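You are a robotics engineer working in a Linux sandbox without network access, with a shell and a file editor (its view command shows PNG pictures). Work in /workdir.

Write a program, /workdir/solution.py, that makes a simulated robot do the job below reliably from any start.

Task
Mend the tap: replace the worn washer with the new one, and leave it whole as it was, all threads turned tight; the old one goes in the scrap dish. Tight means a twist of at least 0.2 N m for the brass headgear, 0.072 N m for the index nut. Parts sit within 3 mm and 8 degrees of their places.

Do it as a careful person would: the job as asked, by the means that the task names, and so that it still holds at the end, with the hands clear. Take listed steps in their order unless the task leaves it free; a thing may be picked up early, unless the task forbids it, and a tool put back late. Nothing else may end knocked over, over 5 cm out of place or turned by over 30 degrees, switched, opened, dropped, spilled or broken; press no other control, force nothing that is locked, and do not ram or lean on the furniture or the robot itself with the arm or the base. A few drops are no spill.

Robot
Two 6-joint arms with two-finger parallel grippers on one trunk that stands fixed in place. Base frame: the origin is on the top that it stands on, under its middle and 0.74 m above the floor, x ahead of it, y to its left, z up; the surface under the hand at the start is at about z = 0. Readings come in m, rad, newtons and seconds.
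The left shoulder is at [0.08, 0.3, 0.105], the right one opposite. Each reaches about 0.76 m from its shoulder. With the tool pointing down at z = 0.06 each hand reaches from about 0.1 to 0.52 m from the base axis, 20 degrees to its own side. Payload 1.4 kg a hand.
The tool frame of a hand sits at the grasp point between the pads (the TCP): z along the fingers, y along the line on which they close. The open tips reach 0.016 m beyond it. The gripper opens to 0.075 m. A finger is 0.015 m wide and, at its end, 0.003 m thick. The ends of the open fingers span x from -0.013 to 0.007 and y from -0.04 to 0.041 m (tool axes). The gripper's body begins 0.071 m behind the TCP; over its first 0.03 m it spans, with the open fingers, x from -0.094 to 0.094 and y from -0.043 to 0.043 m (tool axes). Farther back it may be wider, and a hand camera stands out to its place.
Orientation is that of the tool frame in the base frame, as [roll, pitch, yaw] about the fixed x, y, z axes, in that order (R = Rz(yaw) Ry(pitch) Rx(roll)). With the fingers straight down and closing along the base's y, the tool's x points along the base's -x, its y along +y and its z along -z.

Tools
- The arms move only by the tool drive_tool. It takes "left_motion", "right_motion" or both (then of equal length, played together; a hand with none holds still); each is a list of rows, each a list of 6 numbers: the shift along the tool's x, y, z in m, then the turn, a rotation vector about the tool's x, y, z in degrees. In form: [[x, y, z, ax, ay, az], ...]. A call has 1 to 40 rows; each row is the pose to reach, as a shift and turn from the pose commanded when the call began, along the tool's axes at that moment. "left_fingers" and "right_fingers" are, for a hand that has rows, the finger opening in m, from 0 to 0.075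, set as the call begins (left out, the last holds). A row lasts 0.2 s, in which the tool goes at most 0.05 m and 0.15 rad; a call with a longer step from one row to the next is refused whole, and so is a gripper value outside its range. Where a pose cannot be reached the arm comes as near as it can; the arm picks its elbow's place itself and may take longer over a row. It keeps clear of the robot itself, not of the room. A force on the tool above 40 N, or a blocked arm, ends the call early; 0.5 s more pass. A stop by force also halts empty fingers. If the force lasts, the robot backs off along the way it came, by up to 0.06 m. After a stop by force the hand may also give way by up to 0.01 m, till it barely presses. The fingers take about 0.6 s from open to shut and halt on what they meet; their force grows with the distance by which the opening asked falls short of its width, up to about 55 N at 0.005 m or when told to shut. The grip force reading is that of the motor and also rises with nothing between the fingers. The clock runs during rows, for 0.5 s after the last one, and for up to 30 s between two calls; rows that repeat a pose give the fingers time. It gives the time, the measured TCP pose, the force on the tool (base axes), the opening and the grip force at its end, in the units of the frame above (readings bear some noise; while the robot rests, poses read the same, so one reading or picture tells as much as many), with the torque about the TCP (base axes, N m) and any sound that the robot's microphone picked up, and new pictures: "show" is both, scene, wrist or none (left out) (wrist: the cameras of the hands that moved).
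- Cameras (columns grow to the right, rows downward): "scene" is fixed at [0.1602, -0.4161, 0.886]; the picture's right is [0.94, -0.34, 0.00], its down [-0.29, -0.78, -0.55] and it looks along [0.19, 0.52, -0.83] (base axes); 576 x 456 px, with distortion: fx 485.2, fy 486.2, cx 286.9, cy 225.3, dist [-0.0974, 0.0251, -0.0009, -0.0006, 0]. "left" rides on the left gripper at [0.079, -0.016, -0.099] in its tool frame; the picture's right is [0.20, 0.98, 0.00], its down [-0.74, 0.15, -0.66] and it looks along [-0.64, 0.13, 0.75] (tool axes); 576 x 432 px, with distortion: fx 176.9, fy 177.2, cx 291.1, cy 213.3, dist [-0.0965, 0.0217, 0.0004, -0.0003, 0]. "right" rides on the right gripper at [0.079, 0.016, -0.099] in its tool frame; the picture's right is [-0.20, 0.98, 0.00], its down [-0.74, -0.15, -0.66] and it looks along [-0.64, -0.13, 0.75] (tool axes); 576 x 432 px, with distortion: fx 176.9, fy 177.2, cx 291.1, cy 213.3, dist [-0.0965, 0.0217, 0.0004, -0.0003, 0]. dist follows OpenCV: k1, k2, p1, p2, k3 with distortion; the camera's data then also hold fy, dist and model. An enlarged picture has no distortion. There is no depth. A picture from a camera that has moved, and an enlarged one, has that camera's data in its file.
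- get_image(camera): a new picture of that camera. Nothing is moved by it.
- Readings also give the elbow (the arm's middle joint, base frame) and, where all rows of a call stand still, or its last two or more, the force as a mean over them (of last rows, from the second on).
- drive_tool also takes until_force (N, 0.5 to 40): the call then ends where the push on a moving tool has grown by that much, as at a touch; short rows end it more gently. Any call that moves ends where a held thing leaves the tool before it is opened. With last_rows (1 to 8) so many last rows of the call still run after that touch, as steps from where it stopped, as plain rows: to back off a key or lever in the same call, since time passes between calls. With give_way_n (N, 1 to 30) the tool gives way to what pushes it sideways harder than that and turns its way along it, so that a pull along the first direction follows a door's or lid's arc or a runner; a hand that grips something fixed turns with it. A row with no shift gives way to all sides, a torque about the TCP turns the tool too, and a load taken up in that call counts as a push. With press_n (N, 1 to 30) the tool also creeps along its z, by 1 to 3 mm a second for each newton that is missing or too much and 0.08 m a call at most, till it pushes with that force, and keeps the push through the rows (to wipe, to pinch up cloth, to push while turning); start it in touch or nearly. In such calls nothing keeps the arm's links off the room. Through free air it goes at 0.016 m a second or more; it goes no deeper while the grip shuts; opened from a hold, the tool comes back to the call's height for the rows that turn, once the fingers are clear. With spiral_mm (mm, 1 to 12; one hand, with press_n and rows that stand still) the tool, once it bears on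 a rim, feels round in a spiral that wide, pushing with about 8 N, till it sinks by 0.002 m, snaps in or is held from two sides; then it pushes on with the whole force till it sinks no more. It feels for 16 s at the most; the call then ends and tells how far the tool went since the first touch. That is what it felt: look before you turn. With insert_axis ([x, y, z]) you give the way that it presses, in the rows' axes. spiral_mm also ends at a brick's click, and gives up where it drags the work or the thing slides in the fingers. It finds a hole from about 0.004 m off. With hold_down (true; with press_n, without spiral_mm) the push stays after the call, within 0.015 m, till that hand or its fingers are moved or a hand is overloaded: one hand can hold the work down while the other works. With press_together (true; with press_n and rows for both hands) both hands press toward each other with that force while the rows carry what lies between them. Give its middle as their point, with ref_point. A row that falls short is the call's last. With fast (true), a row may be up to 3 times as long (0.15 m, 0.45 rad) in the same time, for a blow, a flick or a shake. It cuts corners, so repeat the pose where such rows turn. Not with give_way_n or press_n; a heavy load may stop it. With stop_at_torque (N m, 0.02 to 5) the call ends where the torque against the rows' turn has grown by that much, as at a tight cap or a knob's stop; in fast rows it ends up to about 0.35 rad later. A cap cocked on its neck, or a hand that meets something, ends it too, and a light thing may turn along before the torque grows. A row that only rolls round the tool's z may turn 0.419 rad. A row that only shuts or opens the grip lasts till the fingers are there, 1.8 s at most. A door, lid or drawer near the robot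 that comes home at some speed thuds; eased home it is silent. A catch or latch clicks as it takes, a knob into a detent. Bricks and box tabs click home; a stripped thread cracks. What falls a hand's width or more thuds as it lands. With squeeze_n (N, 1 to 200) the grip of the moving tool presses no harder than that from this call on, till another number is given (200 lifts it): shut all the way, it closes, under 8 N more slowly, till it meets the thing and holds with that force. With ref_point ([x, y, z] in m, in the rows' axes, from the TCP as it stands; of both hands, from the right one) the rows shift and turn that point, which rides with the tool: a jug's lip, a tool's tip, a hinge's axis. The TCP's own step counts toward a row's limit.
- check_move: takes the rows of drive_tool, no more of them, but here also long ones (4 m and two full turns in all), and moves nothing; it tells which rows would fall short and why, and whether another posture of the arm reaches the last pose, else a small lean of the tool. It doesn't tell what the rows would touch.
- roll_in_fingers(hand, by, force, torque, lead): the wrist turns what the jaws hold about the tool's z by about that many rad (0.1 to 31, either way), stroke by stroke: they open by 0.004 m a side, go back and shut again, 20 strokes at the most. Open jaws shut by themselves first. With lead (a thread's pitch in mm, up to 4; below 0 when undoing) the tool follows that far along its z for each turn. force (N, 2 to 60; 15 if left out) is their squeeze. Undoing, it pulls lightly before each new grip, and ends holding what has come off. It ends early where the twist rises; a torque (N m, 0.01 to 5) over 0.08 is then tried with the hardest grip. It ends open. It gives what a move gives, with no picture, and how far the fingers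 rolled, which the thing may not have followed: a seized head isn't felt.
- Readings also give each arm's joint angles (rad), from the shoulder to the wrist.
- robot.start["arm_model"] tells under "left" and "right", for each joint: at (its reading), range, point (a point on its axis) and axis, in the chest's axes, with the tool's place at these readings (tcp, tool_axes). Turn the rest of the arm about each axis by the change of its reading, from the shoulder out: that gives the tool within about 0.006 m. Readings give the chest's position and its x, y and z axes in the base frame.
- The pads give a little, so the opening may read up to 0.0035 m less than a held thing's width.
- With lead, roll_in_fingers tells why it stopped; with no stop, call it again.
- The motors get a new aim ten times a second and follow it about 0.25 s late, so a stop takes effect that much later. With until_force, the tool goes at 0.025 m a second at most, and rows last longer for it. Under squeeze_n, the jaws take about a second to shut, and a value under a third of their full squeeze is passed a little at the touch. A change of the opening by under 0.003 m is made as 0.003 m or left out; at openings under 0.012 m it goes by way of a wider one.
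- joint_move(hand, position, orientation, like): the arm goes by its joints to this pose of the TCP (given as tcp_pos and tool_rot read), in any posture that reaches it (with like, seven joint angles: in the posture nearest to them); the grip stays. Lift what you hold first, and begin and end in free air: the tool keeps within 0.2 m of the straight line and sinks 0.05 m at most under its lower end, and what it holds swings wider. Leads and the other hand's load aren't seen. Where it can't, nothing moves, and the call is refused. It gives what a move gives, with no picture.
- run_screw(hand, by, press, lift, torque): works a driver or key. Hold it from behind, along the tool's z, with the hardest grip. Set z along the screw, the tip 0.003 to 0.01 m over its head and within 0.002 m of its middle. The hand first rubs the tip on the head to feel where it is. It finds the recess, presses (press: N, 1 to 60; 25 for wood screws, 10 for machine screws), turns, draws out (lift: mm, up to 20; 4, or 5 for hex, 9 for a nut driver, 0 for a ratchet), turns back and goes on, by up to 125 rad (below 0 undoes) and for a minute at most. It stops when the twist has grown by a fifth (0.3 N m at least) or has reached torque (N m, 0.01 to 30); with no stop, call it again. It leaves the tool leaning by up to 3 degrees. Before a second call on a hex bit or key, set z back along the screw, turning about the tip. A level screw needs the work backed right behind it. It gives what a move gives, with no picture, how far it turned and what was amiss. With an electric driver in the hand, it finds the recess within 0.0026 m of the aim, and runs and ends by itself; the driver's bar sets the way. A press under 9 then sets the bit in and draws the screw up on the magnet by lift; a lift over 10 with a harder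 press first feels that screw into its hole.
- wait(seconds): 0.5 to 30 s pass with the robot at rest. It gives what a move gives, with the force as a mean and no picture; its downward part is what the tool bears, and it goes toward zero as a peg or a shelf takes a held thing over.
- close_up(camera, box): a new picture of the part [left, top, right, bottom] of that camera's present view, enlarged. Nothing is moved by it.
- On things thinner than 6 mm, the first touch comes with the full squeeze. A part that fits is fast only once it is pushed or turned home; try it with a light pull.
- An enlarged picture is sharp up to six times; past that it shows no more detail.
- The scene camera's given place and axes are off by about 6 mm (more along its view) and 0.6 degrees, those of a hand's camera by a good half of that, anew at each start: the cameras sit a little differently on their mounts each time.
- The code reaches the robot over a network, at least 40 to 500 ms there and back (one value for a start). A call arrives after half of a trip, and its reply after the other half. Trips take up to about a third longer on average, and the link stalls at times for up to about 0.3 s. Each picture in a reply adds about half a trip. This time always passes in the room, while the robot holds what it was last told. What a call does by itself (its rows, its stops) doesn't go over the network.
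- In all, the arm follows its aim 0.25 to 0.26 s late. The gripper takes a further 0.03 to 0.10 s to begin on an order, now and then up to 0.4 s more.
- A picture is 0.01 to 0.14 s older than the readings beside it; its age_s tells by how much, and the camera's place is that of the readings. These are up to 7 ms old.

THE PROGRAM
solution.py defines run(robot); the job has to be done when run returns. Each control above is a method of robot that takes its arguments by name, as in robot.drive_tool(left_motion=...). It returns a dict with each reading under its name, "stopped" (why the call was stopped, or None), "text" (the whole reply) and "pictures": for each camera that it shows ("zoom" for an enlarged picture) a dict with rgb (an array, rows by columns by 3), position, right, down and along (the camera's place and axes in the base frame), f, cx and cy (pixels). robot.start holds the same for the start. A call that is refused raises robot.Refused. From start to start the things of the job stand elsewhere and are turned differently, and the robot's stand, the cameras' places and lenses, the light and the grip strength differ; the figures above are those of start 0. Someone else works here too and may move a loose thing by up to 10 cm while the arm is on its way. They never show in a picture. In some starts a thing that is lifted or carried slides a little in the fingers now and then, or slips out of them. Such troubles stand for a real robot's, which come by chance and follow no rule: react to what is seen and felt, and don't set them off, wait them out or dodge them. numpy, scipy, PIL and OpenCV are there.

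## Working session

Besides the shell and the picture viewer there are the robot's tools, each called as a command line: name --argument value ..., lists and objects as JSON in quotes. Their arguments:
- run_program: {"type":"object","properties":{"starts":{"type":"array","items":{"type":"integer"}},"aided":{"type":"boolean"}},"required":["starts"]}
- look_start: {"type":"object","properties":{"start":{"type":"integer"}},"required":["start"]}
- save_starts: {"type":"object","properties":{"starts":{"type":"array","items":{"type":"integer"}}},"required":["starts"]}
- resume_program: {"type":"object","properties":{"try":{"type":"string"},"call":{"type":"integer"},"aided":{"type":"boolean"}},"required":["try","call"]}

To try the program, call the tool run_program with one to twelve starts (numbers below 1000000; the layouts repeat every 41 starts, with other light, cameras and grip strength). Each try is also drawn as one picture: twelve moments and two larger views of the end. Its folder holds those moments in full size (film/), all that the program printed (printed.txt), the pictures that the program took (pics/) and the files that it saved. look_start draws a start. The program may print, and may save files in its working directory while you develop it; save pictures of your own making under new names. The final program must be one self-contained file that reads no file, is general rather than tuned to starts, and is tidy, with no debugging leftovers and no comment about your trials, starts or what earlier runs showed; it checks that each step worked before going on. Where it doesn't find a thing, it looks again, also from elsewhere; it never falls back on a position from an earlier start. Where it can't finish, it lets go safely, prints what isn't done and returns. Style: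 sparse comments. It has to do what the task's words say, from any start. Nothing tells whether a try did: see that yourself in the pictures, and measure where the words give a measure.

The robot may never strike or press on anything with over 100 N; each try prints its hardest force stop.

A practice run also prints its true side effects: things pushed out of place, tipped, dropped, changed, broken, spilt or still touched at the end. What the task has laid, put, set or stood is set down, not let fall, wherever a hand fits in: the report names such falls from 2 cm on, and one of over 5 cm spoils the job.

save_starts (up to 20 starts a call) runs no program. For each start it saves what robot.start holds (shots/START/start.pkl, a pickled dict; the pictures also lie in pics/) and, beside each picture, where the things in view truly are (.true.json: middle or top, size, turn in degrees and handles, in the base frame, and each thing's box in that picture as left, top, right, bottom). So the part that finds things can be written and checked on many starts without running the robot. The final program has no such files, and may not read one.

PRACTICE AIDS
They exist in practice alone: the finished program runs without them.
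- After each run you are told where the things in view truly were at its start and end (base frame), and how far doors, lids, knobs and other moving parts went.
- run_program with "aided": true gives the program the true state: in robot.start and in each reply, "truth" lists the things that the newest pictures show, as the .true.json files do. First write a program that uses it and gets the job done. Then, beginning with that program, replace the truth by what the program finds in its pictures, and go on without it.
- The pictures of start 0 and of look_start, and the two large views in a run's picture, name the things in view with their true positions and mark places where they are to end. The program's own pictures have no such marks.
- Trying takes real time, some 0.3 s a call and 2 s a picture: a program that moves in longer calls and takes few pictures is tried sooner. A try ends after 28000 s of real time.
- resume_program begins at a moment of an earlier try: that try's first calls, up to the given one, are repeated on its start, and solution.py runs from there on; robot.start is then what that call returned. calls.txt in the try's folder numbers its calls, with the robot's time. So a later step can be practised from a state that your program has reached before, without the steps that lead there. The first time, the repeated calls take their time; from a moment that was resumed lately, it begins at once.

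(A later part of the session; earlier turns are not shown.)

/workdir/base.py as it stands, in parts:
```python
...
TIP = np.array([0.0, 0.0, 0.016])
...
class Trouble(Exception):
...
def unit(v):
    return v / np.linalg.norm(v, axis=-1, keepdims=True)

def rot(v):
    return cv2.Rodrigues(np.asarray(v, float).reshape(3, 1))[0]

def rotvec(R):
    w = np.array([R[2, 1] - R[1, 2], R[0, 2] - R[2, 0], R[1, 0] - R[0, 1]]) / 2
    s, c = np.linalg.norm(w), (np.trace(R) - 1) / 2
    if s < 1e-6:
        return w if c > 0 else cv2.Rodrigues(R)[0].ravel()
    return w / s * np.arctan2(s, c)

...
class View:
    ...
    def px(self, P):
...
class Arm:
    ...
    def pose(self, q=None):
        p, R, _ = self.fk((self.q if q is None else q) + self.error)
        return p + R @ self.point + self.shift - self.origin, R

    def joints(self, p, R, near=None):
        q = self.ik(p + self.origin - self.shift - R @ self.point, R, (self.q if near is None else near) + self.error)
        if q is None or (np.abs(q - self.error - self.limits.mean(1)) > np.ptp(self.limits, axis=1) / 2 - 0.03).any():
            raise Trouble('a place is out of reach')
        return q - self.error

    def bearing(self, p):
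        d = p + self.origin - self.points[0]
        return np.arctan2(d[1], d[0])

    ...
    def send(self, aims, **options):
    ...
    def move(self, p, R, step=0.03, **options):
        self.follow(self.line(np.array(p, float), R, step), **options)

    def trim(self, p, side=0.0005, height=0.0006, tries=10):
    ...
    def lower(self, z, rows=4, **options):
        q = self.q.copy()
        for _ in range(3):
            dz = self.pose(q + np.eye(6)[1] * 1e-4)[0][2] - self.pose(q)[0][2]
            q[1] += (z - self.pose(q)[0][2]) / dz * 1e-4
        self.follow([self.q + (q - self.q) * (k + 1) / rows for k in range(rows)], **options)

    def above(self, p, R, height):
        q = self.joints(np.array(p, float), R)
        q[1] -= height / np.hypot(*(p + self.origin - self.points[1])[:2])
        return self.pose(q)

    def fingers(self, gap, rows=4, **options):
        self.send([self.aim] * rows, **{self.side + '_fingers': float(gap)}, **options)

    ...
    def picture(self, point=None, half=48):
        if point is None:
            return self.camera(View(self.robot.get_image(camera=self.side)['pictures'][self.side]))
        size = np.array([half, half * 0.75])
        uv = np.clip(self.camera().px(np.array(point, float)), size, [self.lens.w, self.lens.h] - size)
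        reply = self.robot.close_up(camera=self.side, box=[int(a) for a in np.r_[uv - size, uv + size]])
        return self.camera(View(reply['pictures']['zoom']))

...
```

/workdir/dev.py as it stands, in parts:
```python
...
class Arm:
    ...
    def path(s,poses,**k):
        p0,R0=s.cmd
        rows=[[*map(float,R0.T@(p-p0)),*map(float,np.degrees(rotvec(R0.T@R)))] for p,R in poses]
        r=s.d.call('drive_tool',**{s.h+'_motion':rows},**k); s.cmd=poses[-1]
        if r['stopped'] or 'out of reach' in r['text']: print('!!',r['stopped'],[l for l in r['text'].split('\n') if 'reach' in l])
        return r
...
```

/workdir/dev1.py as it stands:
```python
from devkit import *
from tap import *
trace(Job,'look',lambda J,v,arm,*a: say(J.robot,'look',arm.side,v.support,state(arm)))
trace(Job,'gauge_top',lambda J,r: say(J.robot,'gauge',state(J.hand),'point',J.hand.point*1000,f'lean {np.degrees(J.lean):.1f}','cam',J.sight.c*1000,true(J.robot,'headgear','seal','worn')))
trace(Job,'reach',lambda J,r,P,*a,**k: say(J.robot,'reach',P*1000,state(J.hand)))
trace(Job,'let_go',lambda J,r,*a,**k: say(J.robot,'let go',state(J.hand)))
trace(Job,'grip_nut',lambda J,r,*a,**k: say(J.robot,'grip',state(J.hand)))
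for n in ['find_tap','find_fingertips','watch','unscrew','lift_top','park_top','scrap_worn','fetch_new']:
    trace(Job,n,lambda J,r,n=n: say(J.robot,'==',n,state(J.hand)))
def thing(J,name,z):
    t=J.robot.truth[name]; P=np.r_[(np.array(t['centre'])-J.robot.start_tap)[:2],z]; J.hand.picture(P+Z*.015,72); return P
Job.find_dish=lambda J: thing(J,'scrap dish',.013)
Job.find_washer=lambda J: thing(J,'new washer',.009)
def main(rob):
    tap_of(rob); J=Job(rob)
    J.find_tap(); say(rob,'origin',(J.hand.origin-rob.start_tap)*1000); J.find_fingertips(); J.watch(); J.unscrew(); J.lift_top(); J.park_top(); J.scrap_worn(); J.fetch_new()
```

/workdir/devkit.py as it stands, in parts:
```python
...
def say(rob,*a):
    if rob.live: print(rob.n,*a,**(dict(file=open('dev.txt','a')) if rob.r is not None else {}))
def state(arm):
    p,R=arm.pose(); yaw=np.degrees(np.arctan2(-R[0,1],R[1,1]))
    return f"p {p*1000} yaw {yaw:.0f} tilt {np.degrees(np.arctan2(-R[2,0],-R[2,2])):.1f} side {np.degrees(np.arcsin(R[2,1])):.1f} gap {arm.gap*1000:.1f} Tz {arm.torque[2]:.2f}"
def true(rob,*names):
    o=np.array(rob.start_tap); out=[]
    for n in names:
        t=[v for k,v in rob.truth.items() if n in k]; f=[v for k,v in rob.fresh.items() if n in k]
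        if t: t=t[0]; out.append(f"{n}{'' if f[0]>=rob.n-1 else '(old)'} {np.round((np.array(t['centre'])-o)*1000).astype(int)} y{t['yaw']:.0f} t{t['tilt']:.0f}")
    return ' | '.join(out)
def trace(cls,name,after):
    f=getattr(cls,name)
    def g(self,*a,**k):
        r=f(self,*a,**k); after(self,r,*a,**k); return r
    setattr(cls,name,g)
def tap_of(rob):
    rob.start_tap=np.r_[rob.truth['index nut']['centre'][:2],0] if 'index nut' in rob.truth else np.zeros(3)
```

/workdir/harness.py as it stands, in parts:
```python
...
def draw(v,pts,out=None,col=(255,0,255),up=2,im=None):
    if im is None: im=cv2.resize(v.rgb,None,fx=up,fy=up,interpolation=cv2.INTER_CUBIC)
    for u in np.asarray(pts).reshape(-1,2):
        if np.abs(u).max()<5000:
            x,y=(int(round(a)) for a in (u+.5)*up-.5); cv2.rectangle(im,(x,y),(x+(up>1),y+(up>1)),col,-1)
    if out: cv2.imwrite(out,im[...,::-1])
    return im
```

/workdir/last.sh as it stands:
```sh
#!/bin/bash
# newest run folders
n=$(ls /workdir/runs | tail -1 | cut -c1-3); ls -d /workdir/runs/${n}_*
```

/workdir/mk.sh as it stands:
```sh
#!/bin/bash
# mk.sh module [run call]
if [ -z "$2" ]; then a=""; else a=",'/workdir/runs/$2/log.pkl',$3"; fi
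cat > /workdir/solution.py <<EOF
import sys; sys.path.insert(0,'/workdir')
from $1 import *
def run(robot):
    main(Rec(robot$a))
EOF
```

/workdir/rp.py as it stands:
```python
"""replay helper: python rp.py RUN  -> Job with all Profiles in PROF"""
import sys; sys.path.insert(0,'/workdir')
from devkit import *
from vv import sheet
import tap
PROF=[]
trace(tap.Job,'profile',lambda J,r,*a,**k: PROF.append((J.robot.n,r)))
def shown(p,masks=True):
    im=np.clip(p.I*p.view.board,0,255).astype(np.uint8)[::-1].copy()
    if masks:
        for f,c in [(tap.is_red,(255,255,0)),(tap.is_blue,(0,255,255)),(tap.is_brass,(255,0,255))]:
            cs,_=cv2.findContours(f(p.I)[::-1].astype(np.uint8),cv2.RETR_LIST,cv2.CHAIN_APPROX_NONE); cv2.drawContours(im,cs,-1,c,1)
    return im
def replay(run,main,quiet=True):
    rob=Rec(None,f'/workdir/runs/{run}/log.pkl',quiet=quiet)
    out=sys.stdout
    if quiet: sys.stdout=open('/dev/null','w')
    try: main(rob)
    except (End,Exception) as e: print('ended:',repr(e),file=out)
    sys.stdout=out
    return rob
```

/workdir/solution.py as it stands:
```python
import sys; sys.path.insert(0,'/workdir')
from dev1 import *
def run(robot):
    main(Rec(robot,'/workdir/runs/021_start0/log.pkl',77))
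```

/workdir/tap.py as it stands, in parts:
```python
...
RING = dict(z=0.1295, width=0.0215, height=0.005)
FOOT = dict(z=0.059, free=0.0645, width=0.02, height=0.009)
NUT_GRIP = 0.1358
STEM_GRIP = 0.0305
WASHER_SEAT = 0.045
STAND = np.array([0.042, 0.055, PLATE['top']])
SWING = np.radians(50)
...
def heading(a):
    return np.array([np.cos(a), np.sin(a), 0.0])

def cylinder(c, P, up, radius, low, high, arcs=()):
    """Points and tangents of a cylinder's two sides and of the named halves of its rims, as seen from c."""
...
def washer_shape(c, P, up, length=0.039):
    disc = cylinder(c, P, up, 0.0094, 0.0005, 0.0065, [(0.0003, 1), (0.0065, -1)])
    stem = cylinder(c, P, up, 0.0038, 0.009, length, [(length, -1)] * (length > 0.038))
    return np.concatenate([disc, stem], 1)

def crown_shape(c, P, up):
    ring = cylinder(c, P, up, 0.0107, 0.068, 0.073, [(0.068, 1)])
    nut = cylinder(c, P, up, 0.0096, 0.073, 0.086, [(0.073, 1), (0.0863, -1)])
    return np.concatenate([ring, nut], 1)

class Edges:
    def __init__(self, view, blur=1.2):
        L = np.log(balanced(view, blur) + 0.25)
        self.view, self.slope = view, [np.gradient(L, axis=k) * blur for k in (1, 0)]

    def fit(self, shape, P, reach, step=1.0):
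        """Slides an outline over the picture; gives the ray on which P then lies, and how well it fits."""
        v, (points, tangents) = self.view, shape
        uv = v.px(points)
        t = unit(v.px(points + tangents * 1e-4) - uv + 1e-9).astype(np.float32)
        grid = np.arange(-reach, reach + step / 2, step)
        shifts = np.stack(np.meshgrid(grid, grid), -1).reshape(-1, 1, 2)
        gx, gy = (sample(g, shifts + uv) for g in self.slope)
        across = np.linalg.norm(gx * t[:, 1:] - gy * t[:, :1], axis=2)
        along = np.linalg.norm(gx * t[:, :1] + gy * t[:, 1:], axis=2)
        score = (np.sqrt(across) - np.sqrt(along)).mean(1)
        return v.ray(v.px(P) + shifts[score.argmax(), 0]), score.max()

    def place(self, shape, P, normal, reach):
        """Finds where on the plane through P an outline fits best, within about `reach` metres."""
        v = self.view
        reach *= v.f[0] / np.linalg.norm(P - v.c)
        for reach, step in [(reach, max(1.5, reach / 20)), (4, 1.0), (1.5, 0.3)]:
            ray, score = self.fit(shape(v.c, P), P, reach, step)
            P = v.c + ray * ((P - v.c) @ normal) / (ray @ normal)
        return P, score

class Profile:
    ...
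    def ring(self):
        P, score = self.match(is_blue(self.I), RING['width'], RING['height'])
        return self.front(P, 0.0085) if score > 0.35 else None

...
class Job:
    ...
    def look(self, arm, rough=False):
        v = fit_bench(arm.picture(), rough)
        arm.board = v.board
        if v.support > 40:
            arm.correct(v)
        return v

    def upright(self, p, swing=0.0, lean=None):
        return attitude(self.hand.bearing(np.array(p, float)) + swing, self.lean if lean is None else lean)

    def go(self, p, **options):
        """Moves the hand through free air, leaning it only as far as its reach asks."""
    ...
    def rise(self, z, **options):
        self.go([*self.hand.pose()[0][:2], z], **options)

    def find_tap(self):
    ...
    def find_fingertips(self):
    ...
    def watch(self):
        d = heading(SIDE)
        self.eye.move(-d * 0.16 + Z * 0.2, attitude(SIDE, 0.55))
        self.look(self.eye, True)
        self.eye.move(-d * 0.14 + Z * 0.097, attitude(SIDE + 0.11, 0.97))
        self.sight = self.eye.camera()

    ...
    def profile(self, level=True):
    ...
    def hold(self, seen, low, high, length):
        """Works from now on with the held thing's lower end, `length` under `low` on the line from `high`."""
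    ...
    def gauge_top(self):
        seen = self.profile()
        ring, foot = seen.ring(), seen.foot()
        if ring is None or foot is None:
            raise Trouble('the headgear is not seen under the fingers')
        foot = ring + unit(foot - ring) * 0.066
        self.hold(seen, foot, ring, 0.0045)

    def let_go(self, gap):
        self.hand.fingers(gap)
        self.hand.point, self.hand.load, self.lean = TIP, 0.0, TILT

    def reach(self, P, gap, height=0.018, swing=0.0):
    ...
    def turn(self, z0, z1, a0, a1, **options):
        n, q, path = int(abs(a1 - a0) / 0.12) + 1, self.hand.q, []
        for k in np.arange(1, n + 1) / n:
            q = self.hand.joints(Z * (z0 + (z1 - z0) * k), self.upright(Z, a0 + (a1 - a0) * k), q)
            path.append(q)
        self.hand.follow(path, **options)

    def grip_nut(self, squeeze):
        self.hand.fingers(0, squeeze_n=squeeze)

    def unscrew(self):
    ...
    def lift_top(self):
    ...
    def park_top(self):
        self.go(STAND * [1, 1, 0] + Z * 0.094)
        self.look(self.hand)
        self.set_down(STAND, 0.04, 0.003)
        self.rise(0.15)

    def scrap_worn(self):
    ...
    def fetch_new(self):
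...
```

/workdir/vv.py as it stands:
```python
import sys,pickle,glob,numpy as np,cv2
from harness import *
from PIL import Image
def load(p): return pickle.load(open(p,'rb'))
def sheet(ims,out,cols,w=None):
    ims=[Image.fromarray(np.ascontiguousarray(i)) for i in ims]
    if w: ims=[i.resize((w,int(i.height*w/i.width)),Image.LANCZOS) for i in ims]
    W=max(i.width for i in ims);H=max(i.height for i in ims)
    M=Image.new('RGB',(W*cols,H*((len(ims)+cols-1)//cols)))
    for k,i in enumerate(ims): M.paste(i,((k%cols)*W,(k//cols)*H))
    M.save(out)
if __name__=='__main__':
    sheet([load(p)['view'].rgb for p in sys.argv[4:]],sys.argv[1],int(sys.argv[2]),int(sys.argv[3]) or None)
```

View /tmp/a.png

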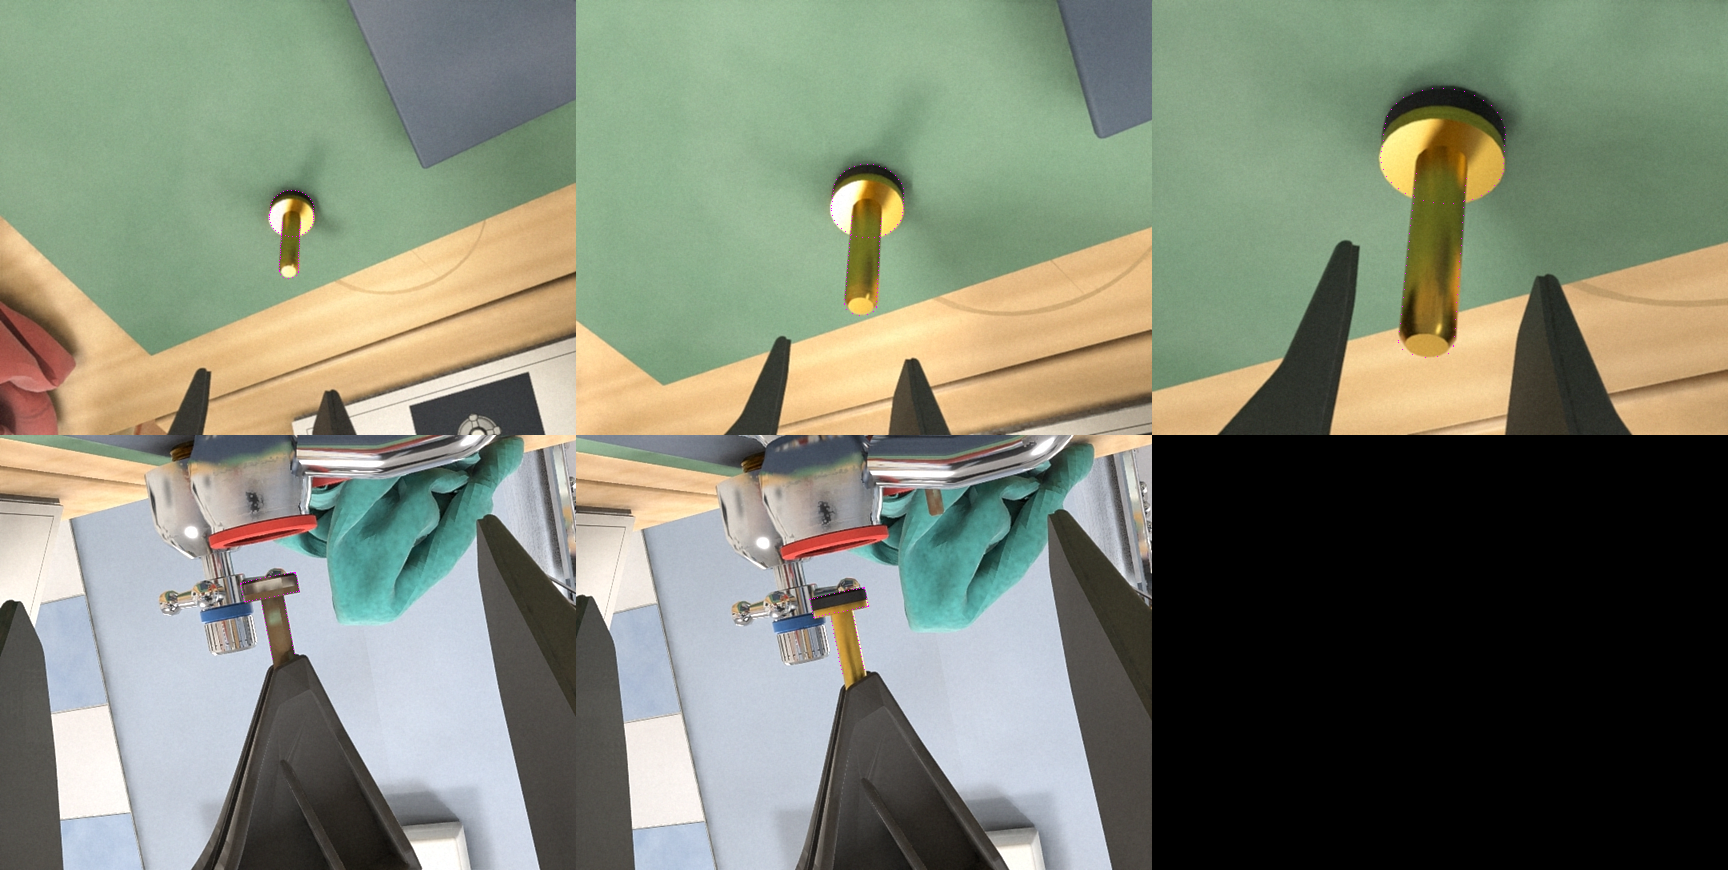

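```bash
cd /workdir && cat >> tap.py <<'E'

    def gauge_washer(self):
        seen = self.profile()
        edges, (p, R) = Edges(seen.view), self.hand.pose()
        tip = p + R @ (TIP - self.hand.point)

        def best(angles, start):
            fits = []
            for a in angles:
                up = rot(R[:, 1] * a) @ Z
                fits.append((*edges.place(lambda c, P: washer_shape(c, P, up, 0.024), start(up), R[:, 1], 0.008), a, up))
            return max(fits, key=lambda fit: fit[1])
        P, _, a, _ = best(np.radians(np.arange(-36, 37, 4)), lambda up: tip - up * STEM_GRIP)
        P, score, _, up = best(a + np.radians(np.arange(-3, 3.1, 0.75)), lambda up: P)
        if score < 0.18:
            raise Trouble('the washer is not seen under the fingers')
        self.hold(seen, P, P + up * 0.02, 0)
        return score

    def centre(self, gauge, z, level):
        hand = self.hand
        for attempt in range(5):
            gauge()
            (p, R), (p0, R0) = hand.above(Z * level, self.upright(Z), z - level), hand.pose()
            askew = np.linalg.norm(rotvec(R.T @ R0)[:2]) > 0.02
            if not askew and np.hypot(*(p - p0)[:2]) < 0.0007 and abs(p[2] - p0[2]) < 0.0015:
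                return
            if askew or np.linalg.norm(p - p0) > 0.004:
                hand.move(p + Z * 0.001, R, step=0.005)
                self.look(hand)
            hand.trim(p, 0.0004, 0.001)

    def sink(self, z):
        self.hand.lower(z)
        return self.hand.pose()[0][2] < z + 0.002

    def seat_washer(self):
        hand = self.hand
        self.centre(self.gauge_washer, 0.077, 0.069)
        self.sink(0.069)
        self.sink(0.063)
        self.profile()
        p, R = hand.above(Z * WASHER_SEAT, self.upright(Z), 0.005)
        hand.move(p, R, step=0.004)
        hand.trim(p, 0.001, 0.0015)
        self.sink(WASHER_SEAT - 0.0005)
        self.let_go(0.022)
        self.rise(0.14)
        self.profile()

    def find_top(self, P):
        v = self.hand.picture(P + Z * 0.07)
        P, score = Edges(v).place(lambda c, P: crown_shape(c, P, Z), P, Z, 0.012)
        return P, score

    def fetch_top(self):
        hand = self.hand
        grip = Z * (NUT_GRIP - FOOT['z'])
        self.go(STAND + grip + Z * 0.035, left_fingers=0.034)
        self.look(hand)
        P, score = self.find_top(STAND)
        self.reach(P + grip, 0.034)
        self.grip_nut(200)
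        hand.point, hand.load = TIP - hand.pose()[1].T @ grip, 2.5
        hand.lower(P[2] + 0.012)
        self.rise(0.098)
        self.go([0, 0, 0.098])
        self.look(hand)

    def seat_top(self):
        hand = self.hand
        self.centre(self.gauge_top, 0.089, 0.078)
        self.sink(0.081)
        self.sink(0.075)
        self.gauge_top()
        hand.trim(hand.above(Z * 0.07, self.upright(Z), 0.005)[0], 0.0005, 0.002)
        self.sink(0.067)
        self.sink(0.062)
        self.let_go(0.032)

    def screw_in(self):
        hand, swing = self.hand, 0.0
        for stroke in range(16):
            z = self.profile().ring()[2] + NUT_GRIP - RING['z']
            self.turn(z, z, swing, SWING)
            if not stroke:
                self.look(hand)
            hand.trim(Z * z, 0.001, 0.001)
            self.grip_nut(200)
            self.turn(z, z - 0.001, SWING, -SWING, learn=False)
            hand.fingers(0.03)
            swing = -SWING
E
cat > dev2.py <<'E'
from dev1 import *
import dev1
trace(Job,'gauge_washer',lambda J,r: say(J.robot,'gauge',f'{r:.2f}',state(J.hand),'point',J.hand.point*1000,f'lean {np.degrees(J.lean):.1f}',true(J.robot,'new','seal')))
trace(Job,'sink',lambda J,r,z: say(J.robot,'sink',z,r,state(J.hand)))
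trace(Job,'find_top',lambda J,r,P: say(J.robot,'top',r[0]*1000,r[1],true(J.robot,'headgear')))
trace(Job,'turn',lambda J,r,*a,**k: k and say(J.robot,'turn',state(J.hand),J.hand.reply['left_grasp_force']))
trace(Job,'profile',lambda J,r,*a,**k: say(J.robot,'   ring',None if r.ring() is None else r.ring()*1000,true(J.robot,'headgear','handle','nut','new')))
def main(rob):
    tap_of(rob); J=Job(rob)
    J.find_tap(); say(rob,'origin',(J.hand.origin-rob.start_tap)*1000); J.find_fingertips(); J.watch(); J.unscrew(); J.lift_top(); J.park_top(); J.scrap_worn(); J.fetch_new()
    J.seat_washer(); J.fetch_top(); J.seat_top(); J.screw_in()
E
./mk.sh dev2 022_start0 139; python - <<'E'
from rp import *
import dev2
r=replay('022_start0',dev2.main); print(r.n)
E
```

```text
ended: End('end of log')
139
```

resume_program --try "022_start0" --call 139 --aided true

```text
start 0: the program ran to its end; ended at 595 s after 141 calls; force stops 0; side effects: none; picture: runs/023_start0/film.png
truly, at the start (base frame, m): new washer middle [0.433, -0.032, 0.029], turned -34.0 degrees; brass headgear middle [0.375, 0.1, 0.1], turned -90.0 degrees; chrome shroud middle [0.375, 0.1, 0.086], turned -90.0 degrees; cross handle middle [0.375, 0.1, 0.121], turned -90.0 degrees; marker ring middle [0.375, 0.1, 0.129], turned -90.0 degrees; index nut middle [0.375, 0.1, 0.139], turned -90.0 degrees; tap scrap top [0.375, 0.275, 0.013], turned -90.0 degrees; red shorts middle [0.411, -0.294, 0.033], its own corners (two of the hem, then the upper outer ends) [[0.363, -0.284, 0.001], [0.369, -0.402, 0.001], [0.478, -0.414, 0.005], [0.504, -0.266, 0.003]], the middle of its top edge [0.433, -0.371, 0.001], 18% lying open; scrap dish middle [0.375, 0.275, 0.02], turned -90.0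 degrees; spare tap body middle [0.358, 0.1, 0.039], turned -90.0 degrees; tap mending board middle [0.345, 0.1, 0.005], turned -90.0 degrees; teal t-shirt middle [0.419, 0.525, 0.035], its own corners (two of the hem, then the upper outer ends) [[0.338, 0.53, 0.002], [0.414, 0.548, 0.001], [0.435, 0.427, 0.001], [0.358, 0.598, 0.003]], the middle of its top edge [0.511, 0.472, 0.002], 17% lying open; tea towel middle [0.722, -0.261, 0.191], its own corners [[0.856, -0.25, 0.088], [0.611, -0.25, 0.066], [0.593, -0.272, 0.082], [0.833, -0.266, 0.065]], 10% lying open; tap leaflet middle [0.673, 0.097, 0.133], turned -91.0 degrees; tea towel middle [0.784, -0.259, -0.104], its own corners [[0.927, -0.249, -0.205], [0.661, -0.246, -0.229], [0.642, -0.265, -0.205], [0.913, -0.268, -0.225]], 10% lying open
truly, at the end (base frame, m): fibre seal middle [0.375, 0.1, 0.069], turned -92.0 degrees; brass headgear middle [0.375, 0.1, 0.1], turned 61.0 degrees; chrome shroud middle [0.375, 0.1, 0.086], turned 61.0 degrees; cross handle middle [0.375, 0.1, 0.121], turned 58.0 degrees; marker ring middle [0.375, 0.1, 0.129], turned 58.0 degrees; index nut middle [0.375, 0.1, 0.139], turned 23.0 degrees; worn washer middle [0.376, 0.275, 0.033], turned -60.0 degrees; tap scrap top [0.375, 0.275, 0.013], turned -90.0 degrees; spare tap body middle [0.358, 0.1, 0.039], turned -90.0 degrees; tap mending board middle [0.345, 0.1, 0.005], turned -90.0 degrees; scrap dish middle [0.375, 0.275, 0.02], turned -90.0 degrees; red shorts middle [0.411, -0.294, 0.033], its own corners (two of the hem, then the upper outer ends) [[0.363, -0.284, 0.001], [0.369, -0.402, 0.001], [0.478, -0.414, 0.004], [0.504, -0.266, 0.003]], the middle of its top edge [0.433, -0.371, 0.001], 18% lying open;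 tap leaflet middle [0.673, 0.097, 0.133], turned -91.0 degrees; teal t-shirt middle [0.419, 0.525, 0.035], its own corners (two of the hem, then the upper outer ends) [[0.338, 0.53, 0.002], [0.414, 0.548, 0.001], [0.435, 0.427, 0.001], [0.358, 0.598, 0.003]], the middle of its top edge [0.511, 0.472, 0.002], 17% lying open
```

```bash
cd /workdir; cut -c1-200 $(./last.sh)/dev.txt
```

```text
139    ring [16.4 -5.9 92.8] headgear [41 54 64] y83 t0 | handle [41 54 85] y84 t0 | nut [ 41  54 103] y87 t0 | new [  2   0 106] y-27 t0
139 == fetch_new p [  2.4  -0.5 117.5] yaw -31 tilt 19.7 side 0.4 gap 6.7 Tz 0.00
140    ring [16.5 -6.  93. ] headgear [41 54 64] y83 t0 | handle [41 54 85] y84 t0 | nut [ 41  54 103] y87 t0 | new [  1   1 103] y-27 t0
140 gauge 0.34 p [ 1.   0.7 83.3] yaw -31 tilt 19.7 side 0.4 gap 6.7 Tz 0.00 point [13.2 -0.  47.6] lean 20.6 new [  1   1 103] y-27 t0 | seal [ 0  0 69] y-90 t0
142 look left 243 p [ 1.4 -0.1 79.4] yaw -32 tilt 21.8 side 0.3 gap 6.7 Tz 0.01
150    ring [16.6 -5.9 93. ] headgear [41 54 64] y83 t0 | handle [41 54 85] y84 t0 | nut [ 41  54 103] y87 t0 | new [ 1  1 97] y-27 t1
150 gauge 0.33 p [ 1.6 -0.8 77.3] yaw -32 tilt 21.3 side 0.5 gap 6.7 Tz -0.02 point [12.2 -0.  47.6] lean 19.9 new [ 1  1 97] y-27 t1 | seal [ 0  0 69] y-90 t0
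154    ring [16.5 -5.9 93.1] headgear [41 54 64] y83 t0 | handle [41 54 85] y84 t0 | nut [ 41  54 103] y87 t0 | new [ 0  0 97] y-27 t1
154 gauge 0.35 p [ 0.4 -0.2 77.1] yaw -32 tilt 21.1 side 0.4 gap 6.7 Tz -0.02 point [12.4 -0.  47.6] lean 20.5 new [ 0  0 97] y-27 t1 | seal [ 0  0 69] y-90 t0
155 sink 0.069 True p [-1.2 -0.5 63.9] yaw -32 tilt 19.0 side 0.5 gap 6.7 Tz 0.04
156 sink 0.063 True p [-1.5 -0.3 61.6] yaw -32 tilt 18.7 side 0.5 gap 6.7 Tz 0.00
157    ring [16.5 -5.9 93.2] headgear [41 54 64] y83 t0 | handle [41 54 85] y84 t0 | nut [ 41  54 103] y87 t0 | new [-1  0 82] y-27 t1
159 sink 0.0445 True p [-0.5 -1.2 45.3] yaw -32 tilt 20.8 side 0.2 gap 6.7 Tz 0.04
160 let go p [-0.3 -1.5 79.2] yaw -32 tilt 20.8 side 0.2 gap 21.5 Tz 0.00
162    ring [16.3 -5.8 93.2] headgear [41 54 64] y83 t0 | handle [41 54 85] y84 t0 | nut [ 41  54 103] y87 t0 | new [ 0 -1 65] y-27 t0
164 look left 274 p [ 42.5  54.4 134.9] yaw -21 tilt 14.6 side 0.1 gap 33.6 Tz -0.01
165 top [41.3 53.9 23. ] 0.21722235 headgear [41 54 64] y83 t0
167 look left 239 p [ 41.4  54.6 117.2] yaw -22 tilt 17.7 side -0.1 gap 33.6 Tz 0.01
171 reach [41.3 53.9 99.8] p [41.  53.6 99.9] yaw -22 tilt 15.0 side -0.1 gap 33.6 Tz 0.03
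172 grip p [ 41.   53.5 100. ] yaw -22 tilt 15.0 side -0.1 gap 18.6 Tz 0.00
176 look left 285 p [-2.   0.6 96.6] yaw -32 tilt 14.7 side -0.3 gap 18.6 Tz 0.02
177    ring [ -0.8   0.3 166.2] headgear [ -2   0 138] y74 t0 | handle [ -2   0 159] y75 t0 | nut [ -2   0 176] y77 t0 | new [ 0 -1 65] y-27 t0
177 gauge p [-1.5  0.3 95.7] yaw -32 tilt 14.7 side -0.3 gap 18.6 Tz 0.02 point [19.6  0.2 91.2] lean 15.1 cam [ -97.2 -274.8   95.1] headgear [ -2   0 138] y74 t0 | seal [ 0  0 69] y-90 t0 | worn [  
179 look left 277 p [ 0.4 -0.6 90.9] yaw -31 tilt 16.9 side -0.1 gap 18.6 Tz -0.02
186    ring [ -1.    0.4 159.2] headgear [ -1   0 130] y74 t2 | handle [ -2   0 151] y75 t2 | nut [ -2   0 169] y77 t2 | new [ 0 -1 65] y-27 t0
186 gauge p [ 0.4 -0.5 88.7] yaw -31 tilt 16.6 side -0.1 gap 18.6 Tz 0.01 point [20.   0.2 91.2] lean 15.2 cam [ -97.  -274.7   95.6] headgear [ -1   0 130] y74 t2 | seal [ 0  0 69] y-90 t0 | worn [  
187 sink 0.081 True p [-0.4 -0.7 80.1] yaw -31 tilt 15.2 side -0.0 gap 18.6 Tz 0.03
188 sink 0.075 True p [-0.9 -0.8 75. ] yaw -32 tilt 14.4 side 0.1 gap 18.6 Tz -0.01
189    ring [  0.7  -0.2 145.7] headgear [ -1  -1 117] y74 t1 | handle [  0  -1 138] y75 t1 | nut [  0  -1 156] y77 t1 | new [ 0 -1 65] y-27 t0
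189 gauge p [-0.6 -1.  75.3] yaw -32 tilt 14.4 side 0.1 gap 18.6 Tz -0.01 point [19.6  0.2 91. ] lean 15.2 cam [ -96.8 -274.3   95.8] headgear [ -1  -1 117] y74 t1 | seal [ 0  0 69] y-90 t0 | worn [  
192 sink 0.067 True p [-0.5 -0.2 65.5] yaw -31 tilt 12.9 side -0.1 gap 18.6 Tz 0.01
193 sink 0.062 True p [-3.6  1.6 63.6] yaw -31 tilt 12.0 side -0.1 gap 18.6 Tz 0.04
194 let go p [ -0.5  -0.4 141.2] yaw -31 tilt 12.1 side -0.0 gap 31.6 Tz -0.02
195    ring [  0.7  -0.2 134.4] headgear [  0   0 105] y74 t0 | handle [  0   0 126] y75 t0 | nut [  0   0 144] y77 t0 | new [ 0 -1 65] y-27 t0
197 look left 269 p [  1.    0.9 142. ] yaw 19 tilt 15.0 side 0.1 gap 31.6 Tz 0.03
199 grip p [ -0.6   1.5 141.4] yaw 18 tilt 14.9 side 0.7 gap 18.8 Tz 0.07
200 turn p [  1.2   2.  140.9] yaw -81 tilt 14.4 side 0.5 gap 18.8 Tz 0.04 55.0
202    ring [  0.7  -0.3 134. ] headgear [  0   0 105] y-26 t0 | handle [  0   0 126] y-24 t0 | nut [  0   0 144] y-22 t0 | new [ 0 -1 65] y-28 t0
204 grip p [ -0.8  -0.  140.4] yaw 18 tilt 14.7 side 0.2 gap 18.6 Tz -0.01
205 turn p [  1.    0.9 139.8] yaw -81 tilt 14.5 side 0.4 gap 18.6 Tz 0.00 55.1
207    ring [  1.   -0.3 133.4] headgear [  0   0 104] y-125 t0 | handle [  0   0 125] y-124 t0 | nut [  0   0 143] y-121 t0 | new [ 0 -1 65] y-28 t0
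210 grip p [ -0.4   1.2 140.4] yaw 18 tilt 15.1 side 0.3 gap 18.6 Tz -0.02
211 turn p [  0.7   0.8 139.8] yaw -81 tilt 14.7 side 0.4 gap 18.6 Tz 0.02 55.0
213    ring [  0.8  -0.3 132.9] headgear [  0   0 104] y136 t0 | handle [  0   0 125] y137 t0 | nut [  0   0 143] y139 t0 | new [ 0 -1 65] y-28 t0
215 grip p [ -0.3   0.4 138.4] yaw 18 tilt 14.9 side 0.3 gap 18.8 Tz 0.07
216 turn p [  1.2   0.8 137.8] yaw -81 tilt 14.6 side 0.5 gap 18.8 Tz 0.00 55.2
218    ring [  0.5  -0.2 132.7] headgear [  0   0 103] y37 t0 | handle [  0   0 124] y38 t0 | nut [  0   0 142] y40 t0 | new [ 0 -1 65] y-28 t0
220 grip p [ -0.3   0.4 139. ] yaw 18 tilt 14.9 side 0.3 gap 18.8 Tz -0.04
221 turn p [  1.2   0.6 138.5] yaw -82 tilt 14.7 side 0.5 gap 18.8 Tz -0.02 55.2
223    ring [  0.8  -0.3 132.5] headgear [  0   0 103] y-63 t0 | handle [  0   0 124] y-62 t0 | nut [  0   0 142] y-60 t0 | new [ 0 -1 65] y-28 t0
225 grip p [ -0.7   0.2 139. ] yaw 18 tilt 15.0 side 0.0 gap 18.6 Tz 0.00
226 turn p [  0.7   0.2 138.6] yaw -81 tilt 15.2 side 0.6 gap 18.6 Tz 0.00 55.2
228    ring [  0.7  -0.2 132.3] headgear [  0   0 102] y-162 t0 | handle [  0   0 123] y-161 t0 | nut [  0   0 141] y-159 t0 | new [ 0 -1 65] y-28 t0
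230 grip p [ -0.2   0.5 139.1] yaw 19 tilt 15.0 side 0.2 gap 18.6 Tz -0.02
231 turn p [  1.2   0.2 138.4] yaw -81 tilt 15.0 side 0.4 gap 18.6 Tz 0.04 55.2
233    ring [  0.7  -0.2 132.6] headgear [  0   0 102] y98 t0 | handle [  0   0 123] y99 t0 | nut [  0   0 141] y101 t0 | new [ 0 -1 65] y-28 t0
235 grip p [ -0.9   0.4 138.6] yaw 18 tilt 15.0 side -0.0 gap 18.6 Tz 0.04
236 turn p [  0.8   0.7 138.1] yaw -81 tilt 14.6 side 0.4 gap 18.6 Tz 0.02 55.0
238    ring [  0.7  -0.2 132.1] headgear [  0   0 101] y-2 t0 | handle [  0   0 122] y-1 t0 | nut [  0   0 140] y0 t0 | new [ 0 -1 65] y-28 t0
240 grip p [ -0.5   0.3 138.8] yaw 18 tilt 14.9 side 0.1 gap 18.8 Tz 0.02
241 turn p [  1.    0.8 138.3] yaw -81 tilt 15.0 side 0.5 gap 18.8 Tz 0.06 54.9
243    ring [  0.7  -0.2 131.6] headgear [  0   0 101] y-102 t0 | handle [  0   0 122] y-101 t0 | nut [  0   0 140] y-99 t0 | new [ 0 -1 65] y-28 t0
245 grip p [ -0.3   0.3 138.8] yaw 18 tilt 15.1 side 0.1 gap 18.6 Tz -0.03
246 turn p [  1.2   0.4 138.3] yaw -81 tilt 15.1 side 0.7 gap 18.6 Tz 0.06 55.4
248    ring [  0.7  -0.2 130.9] headgear [  0   0 100] y159 t0 | handle [  0   0 121] y160 t0 | nut [  0   0 139] y162 t0 | new [ 0 -1 65] y-28 t0
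250 grip p [  0.3   0.4 136.9] yaw 19 tilt 15.2 side -0.1 gap 18.6 Tz -0.02
251 turn p [  1.6   0.3 136.6] yaw -81 tilt 15.0 side 0.5 gap 18.6 Tz 0.06 55.1
253    ring [  0.7  -0.2 130.4] headgear [  0   0 100] y69 t0 | handle [  0   0 121] y70 t0 | nut [  0   0 139] y63 t0 | new [ 0 -1 65] y-28 t0
255 grip p [ -0.5   0.3 136.9] yaw 18 tilt 14.8 side 0.0 gap 18.6 Tz -0.01
256 turn p [  2.   -2.4 137. ] yaw -80 tilt 15.7 side 0.2 gap 18.6 Tz 0.31 54.5
258    ring [  0.6  -0.2 130.2] headgear [  0   0 100] y64 t0 | handle [  0   0 121] y63 t0 | nut [  0   0 139] y32 t0 | new [ 0 -1 65] y-28 t0
263 grip p [ -0.6   0.5 136.4] yaw 18 tilt 14.9 side 0.5 gap 18.8 Tz 0.05
264 turn p [  2.   -2.  136.4] yaw -80 tilt 15.5 side 0.3 gap 18.6 Tz 0.23 54.6
266    ring [  0.6  -0.2 130.1] headgear [  0   0 100] y63 t0 | handle [  0   0 121] y62 t0 | nut [  0   0 139] y29 t0 | new [ 0 -1 65] y-28 t0
268 grip p [  0.3   0.5 137.4] yaw 18 tilt 15.2 side 0.1 gap 18.8 Tz 0.03
269 turn p [  1.7  -1.5 137.3] yaw -80 tilt 15.4 side 0.5 gap 18.3 Tz 0.20 55.6
271    ring [  0.6  -0.2 130. ] headgear [  0   0 100] y62 t0 | handle [  0   0 121] y60 t0 | nut [  0   0 139] y27 t0 | new [ 0 -1 65] y-28 t0
273 grip p [ -1.   0. 136.] yaw 18 tilt 14.9 side 0.0 gap 18.6 Tz 0.07
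274 turn p [  1.7  -2.6 136.1] yaw -80 tilt 15.5 side 0.2 gap 18.3 Tz 0.23 55.2
276    ring [  0.6  -0.2 129.8] headgear [  0   0 100] y62 t0 | handle [  0   0 121] y59 t0 | nut [  0   0 139] y25 t0 | new [ 0 -1 65] y-28 t0
278 grip p [  0.4   0.5 135.5] yaw 18 tilt 15.2 side 0.3 gap 18.6 Tz 0.02
279 turn p [  2.1  -1.9 135.8] yaw -80 tilt 15.5 side 0.4 gap 18.3 Tz 0.13 55.5
```

```bash
cd /workdir && cp base.py base_v1.py && cp tap.py tap_v1.py && cat > dev3.py <<'E'
from dev2 import *
class Go(Exception): pass
def main(rob):
    tap_of(rob); J=Job(rob); L=J.hand
    def hook(*a,**k):
        if rob.n>=249: raise Go
    f=Job.grip_nut
    def g(s,q): hook(); f(s,q)
    Job.grip_nut=g
    try:
        J.find_tap(); J.find_fingertips(); J.watch(); J.unscrew(); J.lift_top(); J.park_top(); J.scrap_worn(); J.fetch_new()
        J.seat_washer(); J.fetch_top(); J.seat_top(); J.screw_in()
    except Go: pass
    Job.grip_nut=f
    z=.1362
    def stroke(sq,th):
        J.grip_nut(sq); J.turn(z,z,SWING,-SWING,learn=False,stop_at_torque=th); say(rob,'squeeze',sq,'stop',th,L.reply['stopped'])
        a=np.arctan2(-L.pose()[1][0,1],L.pose()[1][1,1])-L.bearing(Z)
        L.fingers(.03); J.profile(); J.turn(z,z,a,SWING); L.trim(Z*z,.001,.001)
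    stroke(39,.1); stroke(39,.1); stroke(39,.15); stroke(39,.2); stroke(39,.25); stroke(200,.25); stroke(200,.3)
    J.turn(z,z,SWING,0); J.go([0,0,.165],left_fingers=.07); J.look(L); L.picture(Z*.125)
E
./mk.sh dev3 023_start0 249
```

```text
(no output)
```

resume_program --try "023_start0" --call 249 --aided true

```text
start 0: the program ran to its end; ended at 630 s after 65 calls; force stops 0; side effects: none; picture: runs/024_start0/film.png
truly, at the start (base frame, m): new washer middle [0.433, -0.032, 0.029], turned -34.0 degrees; brass headgear middle [0.375, 0.1, 0.1], turned -90.0 degrees; chrome shroud middle [0.375, 0.1, 0.086], turned -90.0 degrees; cross handle middle [0.375, 0.1, 0.121], turned -90.0 degrees; marker ring middle [0.375, 0.1, 0.129], turned -90.0 degrees; index nut middle [0.375, 0.1, 0.139], turned -90.0 degrees; tap scrap top [0.375, 0.275, 0.013], turned -90.0 degrees; red shorts middle [0.411, -0.294, 0.033], its own corners (two of the hem, then the upper outer ends) [[0.363, -0.284, 0.001], [0.369, -0.402, 0.001], [0.478, -0.414, 0.005], [0.504, -0.266, 0.003]], the middle of its top edge [0.433, -0.371, 0.001], 18% lying open; scrap dish middle [0.375, 0.275, 0.02], turned -90.0 degrees; spare tap body middle [0.358, 0.1, 0.039], turned -90.0 degrees; tap mending board middle [0.345, 0.1, 0.005], turned -90.0 degrees; teal t-shirt middle [0.419, 0.525, 0.035], its own corners (two of the hem, then the upper outer ends) [[0.338, 0.53, 0.002], [0.414, 0.548, 0.001], [0.435, 0.427, 0.001], [0.358, 0.598, 0.003]], the middle of its top edge [0.511, 0.472, 0.002], 17% lying open; tea towel middle [0.722, -0.261, 0.191], its own corners [[0.856, -0.25, 0.088], [0.611, -0.25, 0.066], [0.593, -0.272, 0.082], [0.833, -0.266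, 0.065]], 10% lying open; tap leaflet middle [0.673, 0.097, 0.133], turned -91.0 degrees; tea towel middle [0.784, -0.259, -0.104], its own corners [[0.927, -0.249, -0.205], [0.661, -0.246, -0.229], [0.642, -0.265, -0.205], [0.913, -0.268, -0.225]], 10% lying open
truly, at the end (base frame, m): brass headgear middle [0.375, 0.1, 0.1], turned 66.0 degrees; chrome shroud middle [0.375, 0.1, 0.086], turned 66.0 degrees; cross handle middle [0.375, 0.1, 0.121], turned 66.0 degrees; marker ring middle [0.375, 0.1, 0.129], turned 66.0 degrees; index nut middle [0.375, 0.1, 0.139], turned 43.0 degrees; worn washer middle [0.376, 0.275, 0.033], turned -60.0 degrees; tap scrap top [0.375, 0.275, 0.013], turned -90.0 degrees; spare tap body middle [0.358, 0.1, 0.039], turned -90.0 degrees; tap mending board middle [0.345, 0.1, 0.005], turned -90.0 degrees; scrap dish middle [0.375, 0.275, 0.02], turned -90.0 degrees; red shorts middle [0.411, -0.294, 0.033], its own corners (two of the hem, then the upper outer ends) [[0.363, -0.284, 0.001], [0.369, -0.402, 0.001], [0.478, -0.414, 0.004], [0.504, -0.266, 0.003]], the middle of its top edge [0.433, -0.371, 0.001], 18% lying open; tap leaflet middle [0.673, 0.097, 0.133], turned -91.0 degrees; teal t-shirt middle [0.419, 0.525, 0.035], its own corners (two of the hem, then the upper outer ends) [[0.338, 0.53, 0.002], [0.414, 0.548, 0.001], [0.435, 0.427, 0.001], [0.358, 0.598, 0.003]], the middle of its top edge [0.511, 0.472, 0.002], 17% lying open
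```

```bash
cd /workdir; cut -c1-170 $(./last.sh)/dev.txt | grep -v ' grip p'
```

```text
251   ## stopped in row 16 (left hand): the torque grew by the amount asked; the commanded pose is now the measured one
251 turn p [  1.6   0.1 136.6] yaw -79 tilt 15.1 side 0.3 gap 18.8 Tz -0.11 36.8
251 squeeze 39 stop 0.1 stopped in row 16 (left hand): the torque grew by the amount asked; the commanded pose is now the measured one
253    ring [  0.7  -0.2 130.3] headgear [  0   0 100] y70 t0 | handle [  0   0 121] y70 t0 | nut [  0   0 139] y65 t0 | new [ 0 -1 65] y-28 t0
256   ## stopped in row 3 (left hand): the torque grew by the amount asked; the commanded pose is now the measured one
256 turn p [  1.6   1.3 136. ] yaw 15 tilt 15.5 side -0.1 gap 18.8 Tz -0.25 36.5
256 squeeze 39 stop 0.1 stopped in row 3 (left hand): the torque grew by the amount asked; the commanded pose is now the measured one
258    ring [  0.4  -0.1 130.4] headgear [  0   0 100] y69 t0 | handle [  0   0 121] y69 t0 | nut [  0   0 139] y60 t0 | new [ 0 -1 65] y-28 t0
261   ## stopped in row 3 (left hand): the torque grew by the amount asked; the commanded pose is now the measured one
261 turn p [  1.    1.6 136.6] yaw 15 tilt 15.1 side 0.1 gap 18.8 Tz -0.15 32.8
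261 squeeze 39 stop 0.15 stopped in row 3 (left hand): the torque grew by the amount asked; the commanded pose is now the measured one
263    ring [  0.4  -0.1 130.4] headgear [  0   0 100] y68 t0 | handle [  0   0 121] y68 t0 | nut [  0   0 139] y55 t0 | new [ 0 -1 65] y-28 t0
268   ## stopped in row 4 (left hand): the torque grew by the amount asked; the commanded pose is now the measured one
268 turn p [  1.2   0.6 135.6] yaw 15 tilt 15.1 side -0.4 gap 18.8 Tz -0.20 35.0
268 squeeze 39 stop 0.2 stopped in row 4 (left hand): the torque grew by the amount asked; the commanded pose is now the measured one
270    ring [  0.4  -0.1 130.4] headgear [  0   0 100] y68 t0 | handle [  0   0 121] y68 t0 | nut [  0   0 139] y53 t0 | new [ 0 -1 65] y-28 t0
279   ## stopped in row 12 (left hand): the torque grew by the amount asked; the commanded pose is now the measured one
279 turn p [  2.8  -0.1 137.4] yaw -29 tilt 15.6 side 0.1 gap 18.8 Tz -0.13 31.3
279 squeeze 39 stop 0.25 stopped in row 12 (left hand): the torque grew by the amount asked; the commanded pose is now the measured one
281    ring [  0.5  -0.2 130.3] headgear [  0   0 100] y67 t0 | handle [  0   0 121] y67 t0 | nut [  0   0 139] y50 t0 | new [ 0 -1 65] y-28 t0
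286   ## stopped in row 4 (left hand): the torque grew by the amount asked; the commanded pose is now the measured one
286 turn p [ -0.1   0.2 136.6] yaw 15 tilt 15.3 side -0.4 gap 18.6 Tz -0.30 55.4
286 squeeze 200 stop 0.25 stopped in row 4 (left hand): the torque grew by the amount asked; the commanded pose is now the measured one
288    ring [  0.4  -0.1 130.4] headgear [  0   0 100] y67 t0 | handle [  0   0 121] y67 t0 | nut [  0   0 139] y48 t0 | new [ 0 -1 65] y-28 t0
297   ## stopped in row 3 (left hand): the torque grew by the amount asked; the commanded pose is now the measured one
297 turn p [  0.6   0.6 136.2] yaw 31 tilt 14.3 side -1.5 gap 18.8 Tz -0.23 55.5
297 squeeze 200 stop 0.3 stopped in row 3 (left hand): the torque grew by the amount asked; the commanded pose is now the measured one
299    ring [  0.4  -0.1 130.4] headgear [  0   0 100] y66 t0 | handle [  0   0 121] y66 t0 | nut [  0   0 139] y43 t0 | new [ 0 -1 65] y-28 t0
313 look left 246 p [ -0.5  -2.9 164.3] yaw -29 tilt 16.1 side -0.4 gap 69.9 Tz 0.01
```

```bash
cd /workdir && python - <<'E'
s=open('tap.py').read()
s=s.replace("class Edges:",'''def handle_shape(c, P, yaw):
    a, points, tangents = np.linspace(0, 2 * np.pi, 20, endpoint=False)[:, None], [], []
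    for k in range(4):
        arm = heading(yaw + k * np.pi / 2)
        ball = P + Z * 0.062 + arm * 0.0225
        s = unit(np.cross(arm, c - ball))
        t = unit(np.cross(s, c - ball))
        shaft = cylinder(c, P + Z * 0.062, arm, 0.0035, 0.011, 0.017)
        points += [ball + 0.006 * (np.cos(a) * s + np.sin(a) * t), shaft[0]]
        tangents += [np.cos(a) * t - np.sin(a) * s, shaft[1]]
    return np.concatenate(points), np.concatenate(tangents)

class Edges:''')
s=s.replace("""        return P, score

    def fetch_top""","""        yaws = np.radians(np.arange(0, 90, 1.5))
        edges = Edges(v)
        scores = [edges.fit(handle_shape(v.c, P, yaw), P, 2)[1] for yaw in yaws]
        self.yaw, self.scores = yaws[np.argmax(scores)], scores
        return P, score

    def fetch_top""")
open('tap.py','w').write(s)
E
cat > dev4.py <<'E'
from dev3 import *
import dev3
JJ=[]
trace(Job,'find_tap',lambda J,r: JJ.append(J))
def main(rob):
    dev3.main(rob); J=JJ[0]; L=J.hand
    P,s=J.find_top(Z*.059); say(rob,'yaw',np.degrees(J.yaw),max(J.scores))
    a=(J.yaw-L.bearing(Z)+np.radians(35))%(np.pi/2)-np.radians(35); say(rob,'swing',np.degrees(a))
    L.move(Z*.16,J.upright(Z,a),left_fingers=.072); L.point=TIP*.3
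    J.reach(Z*.121,.072,swing=a)
    for sq,n in [(39,7),(200,8)]:
        L.fingers(0,squeeze_n=sq); say(rob,'grip',state(L),L.reply['left_grasp_force'])
        for k in range(n):
            b=a-np.radians(12); path=[]; q=L.q
            for u in np.linspace(a,b,4)[1:]: q=L.joints(Z*.121,J.upright(Z,u),q); path.append(q)
            lead=np.where(path[-1]-path[0]>0,L.lag[0],L.lag[1])
            L.send([q+lead for q in path]+[path[-1]+lead]*4); a=b
            say(rob,f'step {np.degrees(a):.0f}',state(L),L.reply['left_grasp_force'],'roll lag',round((L.aim-L.q)[5]*1000),L.reply.get('sound'))
            J.profile()
            if L.gap<.045 or a<-1.0: break
        if L.gap<.045: break
        L.fingers(.072)
        if a<-.6:
            L.move(Z*.165,J.upright(Z,a)); a+=np.pi/2; L.move(Z*.165,J.upright(Z,a)); J.reach(Z*.121,.072,swing=a)
    L.fingers(.072)
E
python - <<'E'
from rp import *
import dev3,base
from tap import *
from harness import draw
PICS=[]
trace(base.Arm,'picture',lambda A,r,*a,**k: PICS.append((A.robot.n,a,r)))
r=replay('024_start0',dev3.main); print(r.n)
ims=[]
for n,a,v in PICS:
    if a and n in (165,r.n):
        E=Edges(v); P,s=E.place(lambda c,P: crown_shape(c,P,Z),STAND if n==165 else Z*.059,Z,.012)
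        yaws=np.radians(np.arange(0,90,1.5)); sc=[E.fit(handle_shape(v.c,P,y),P,2)[1] for y in yaws]; y=yaws[np.argmax(sc)]
        print(n,P*1000,s,np.degrees(y),np.round(np.array(sc)*100).astype(int))
        ims.append(draw(v,v.px(np.r_[crown_shape(v.c,P,Z)[0],handle_shape(v.c,P,y)[0]]),up=1))
sheet(ims,'/tmp/a.png',2)
E
```

```text
314
165 [41.34 53.89 23.  ] 0.21722235 85.5 [5 6 5 5 4 3 4 2 2 1 1 1 2 1 3 3 2 3 2 2 2 2 2 2 2 3 2 1 0 0 0 0 0 1 1 1 1 1 1 1 3 3 3 3 3 3 3 3 3 4 3 2 2 3 4 5 7 7 7 7]
314 [ 0.31  0.35 59.  ] 0.23044844 66.0 [2 3 3 3 2 1 1 1 1 1 1 1 2 1 1 2 2 2 2 2 2 2 2 2 2 2 2 2 1 1 1 2 2 3 2 3 2 2 3 6 6 5 6 6 8 7 6 6 5 5 5 4 3 2 2 2 3 3 3 2]
```

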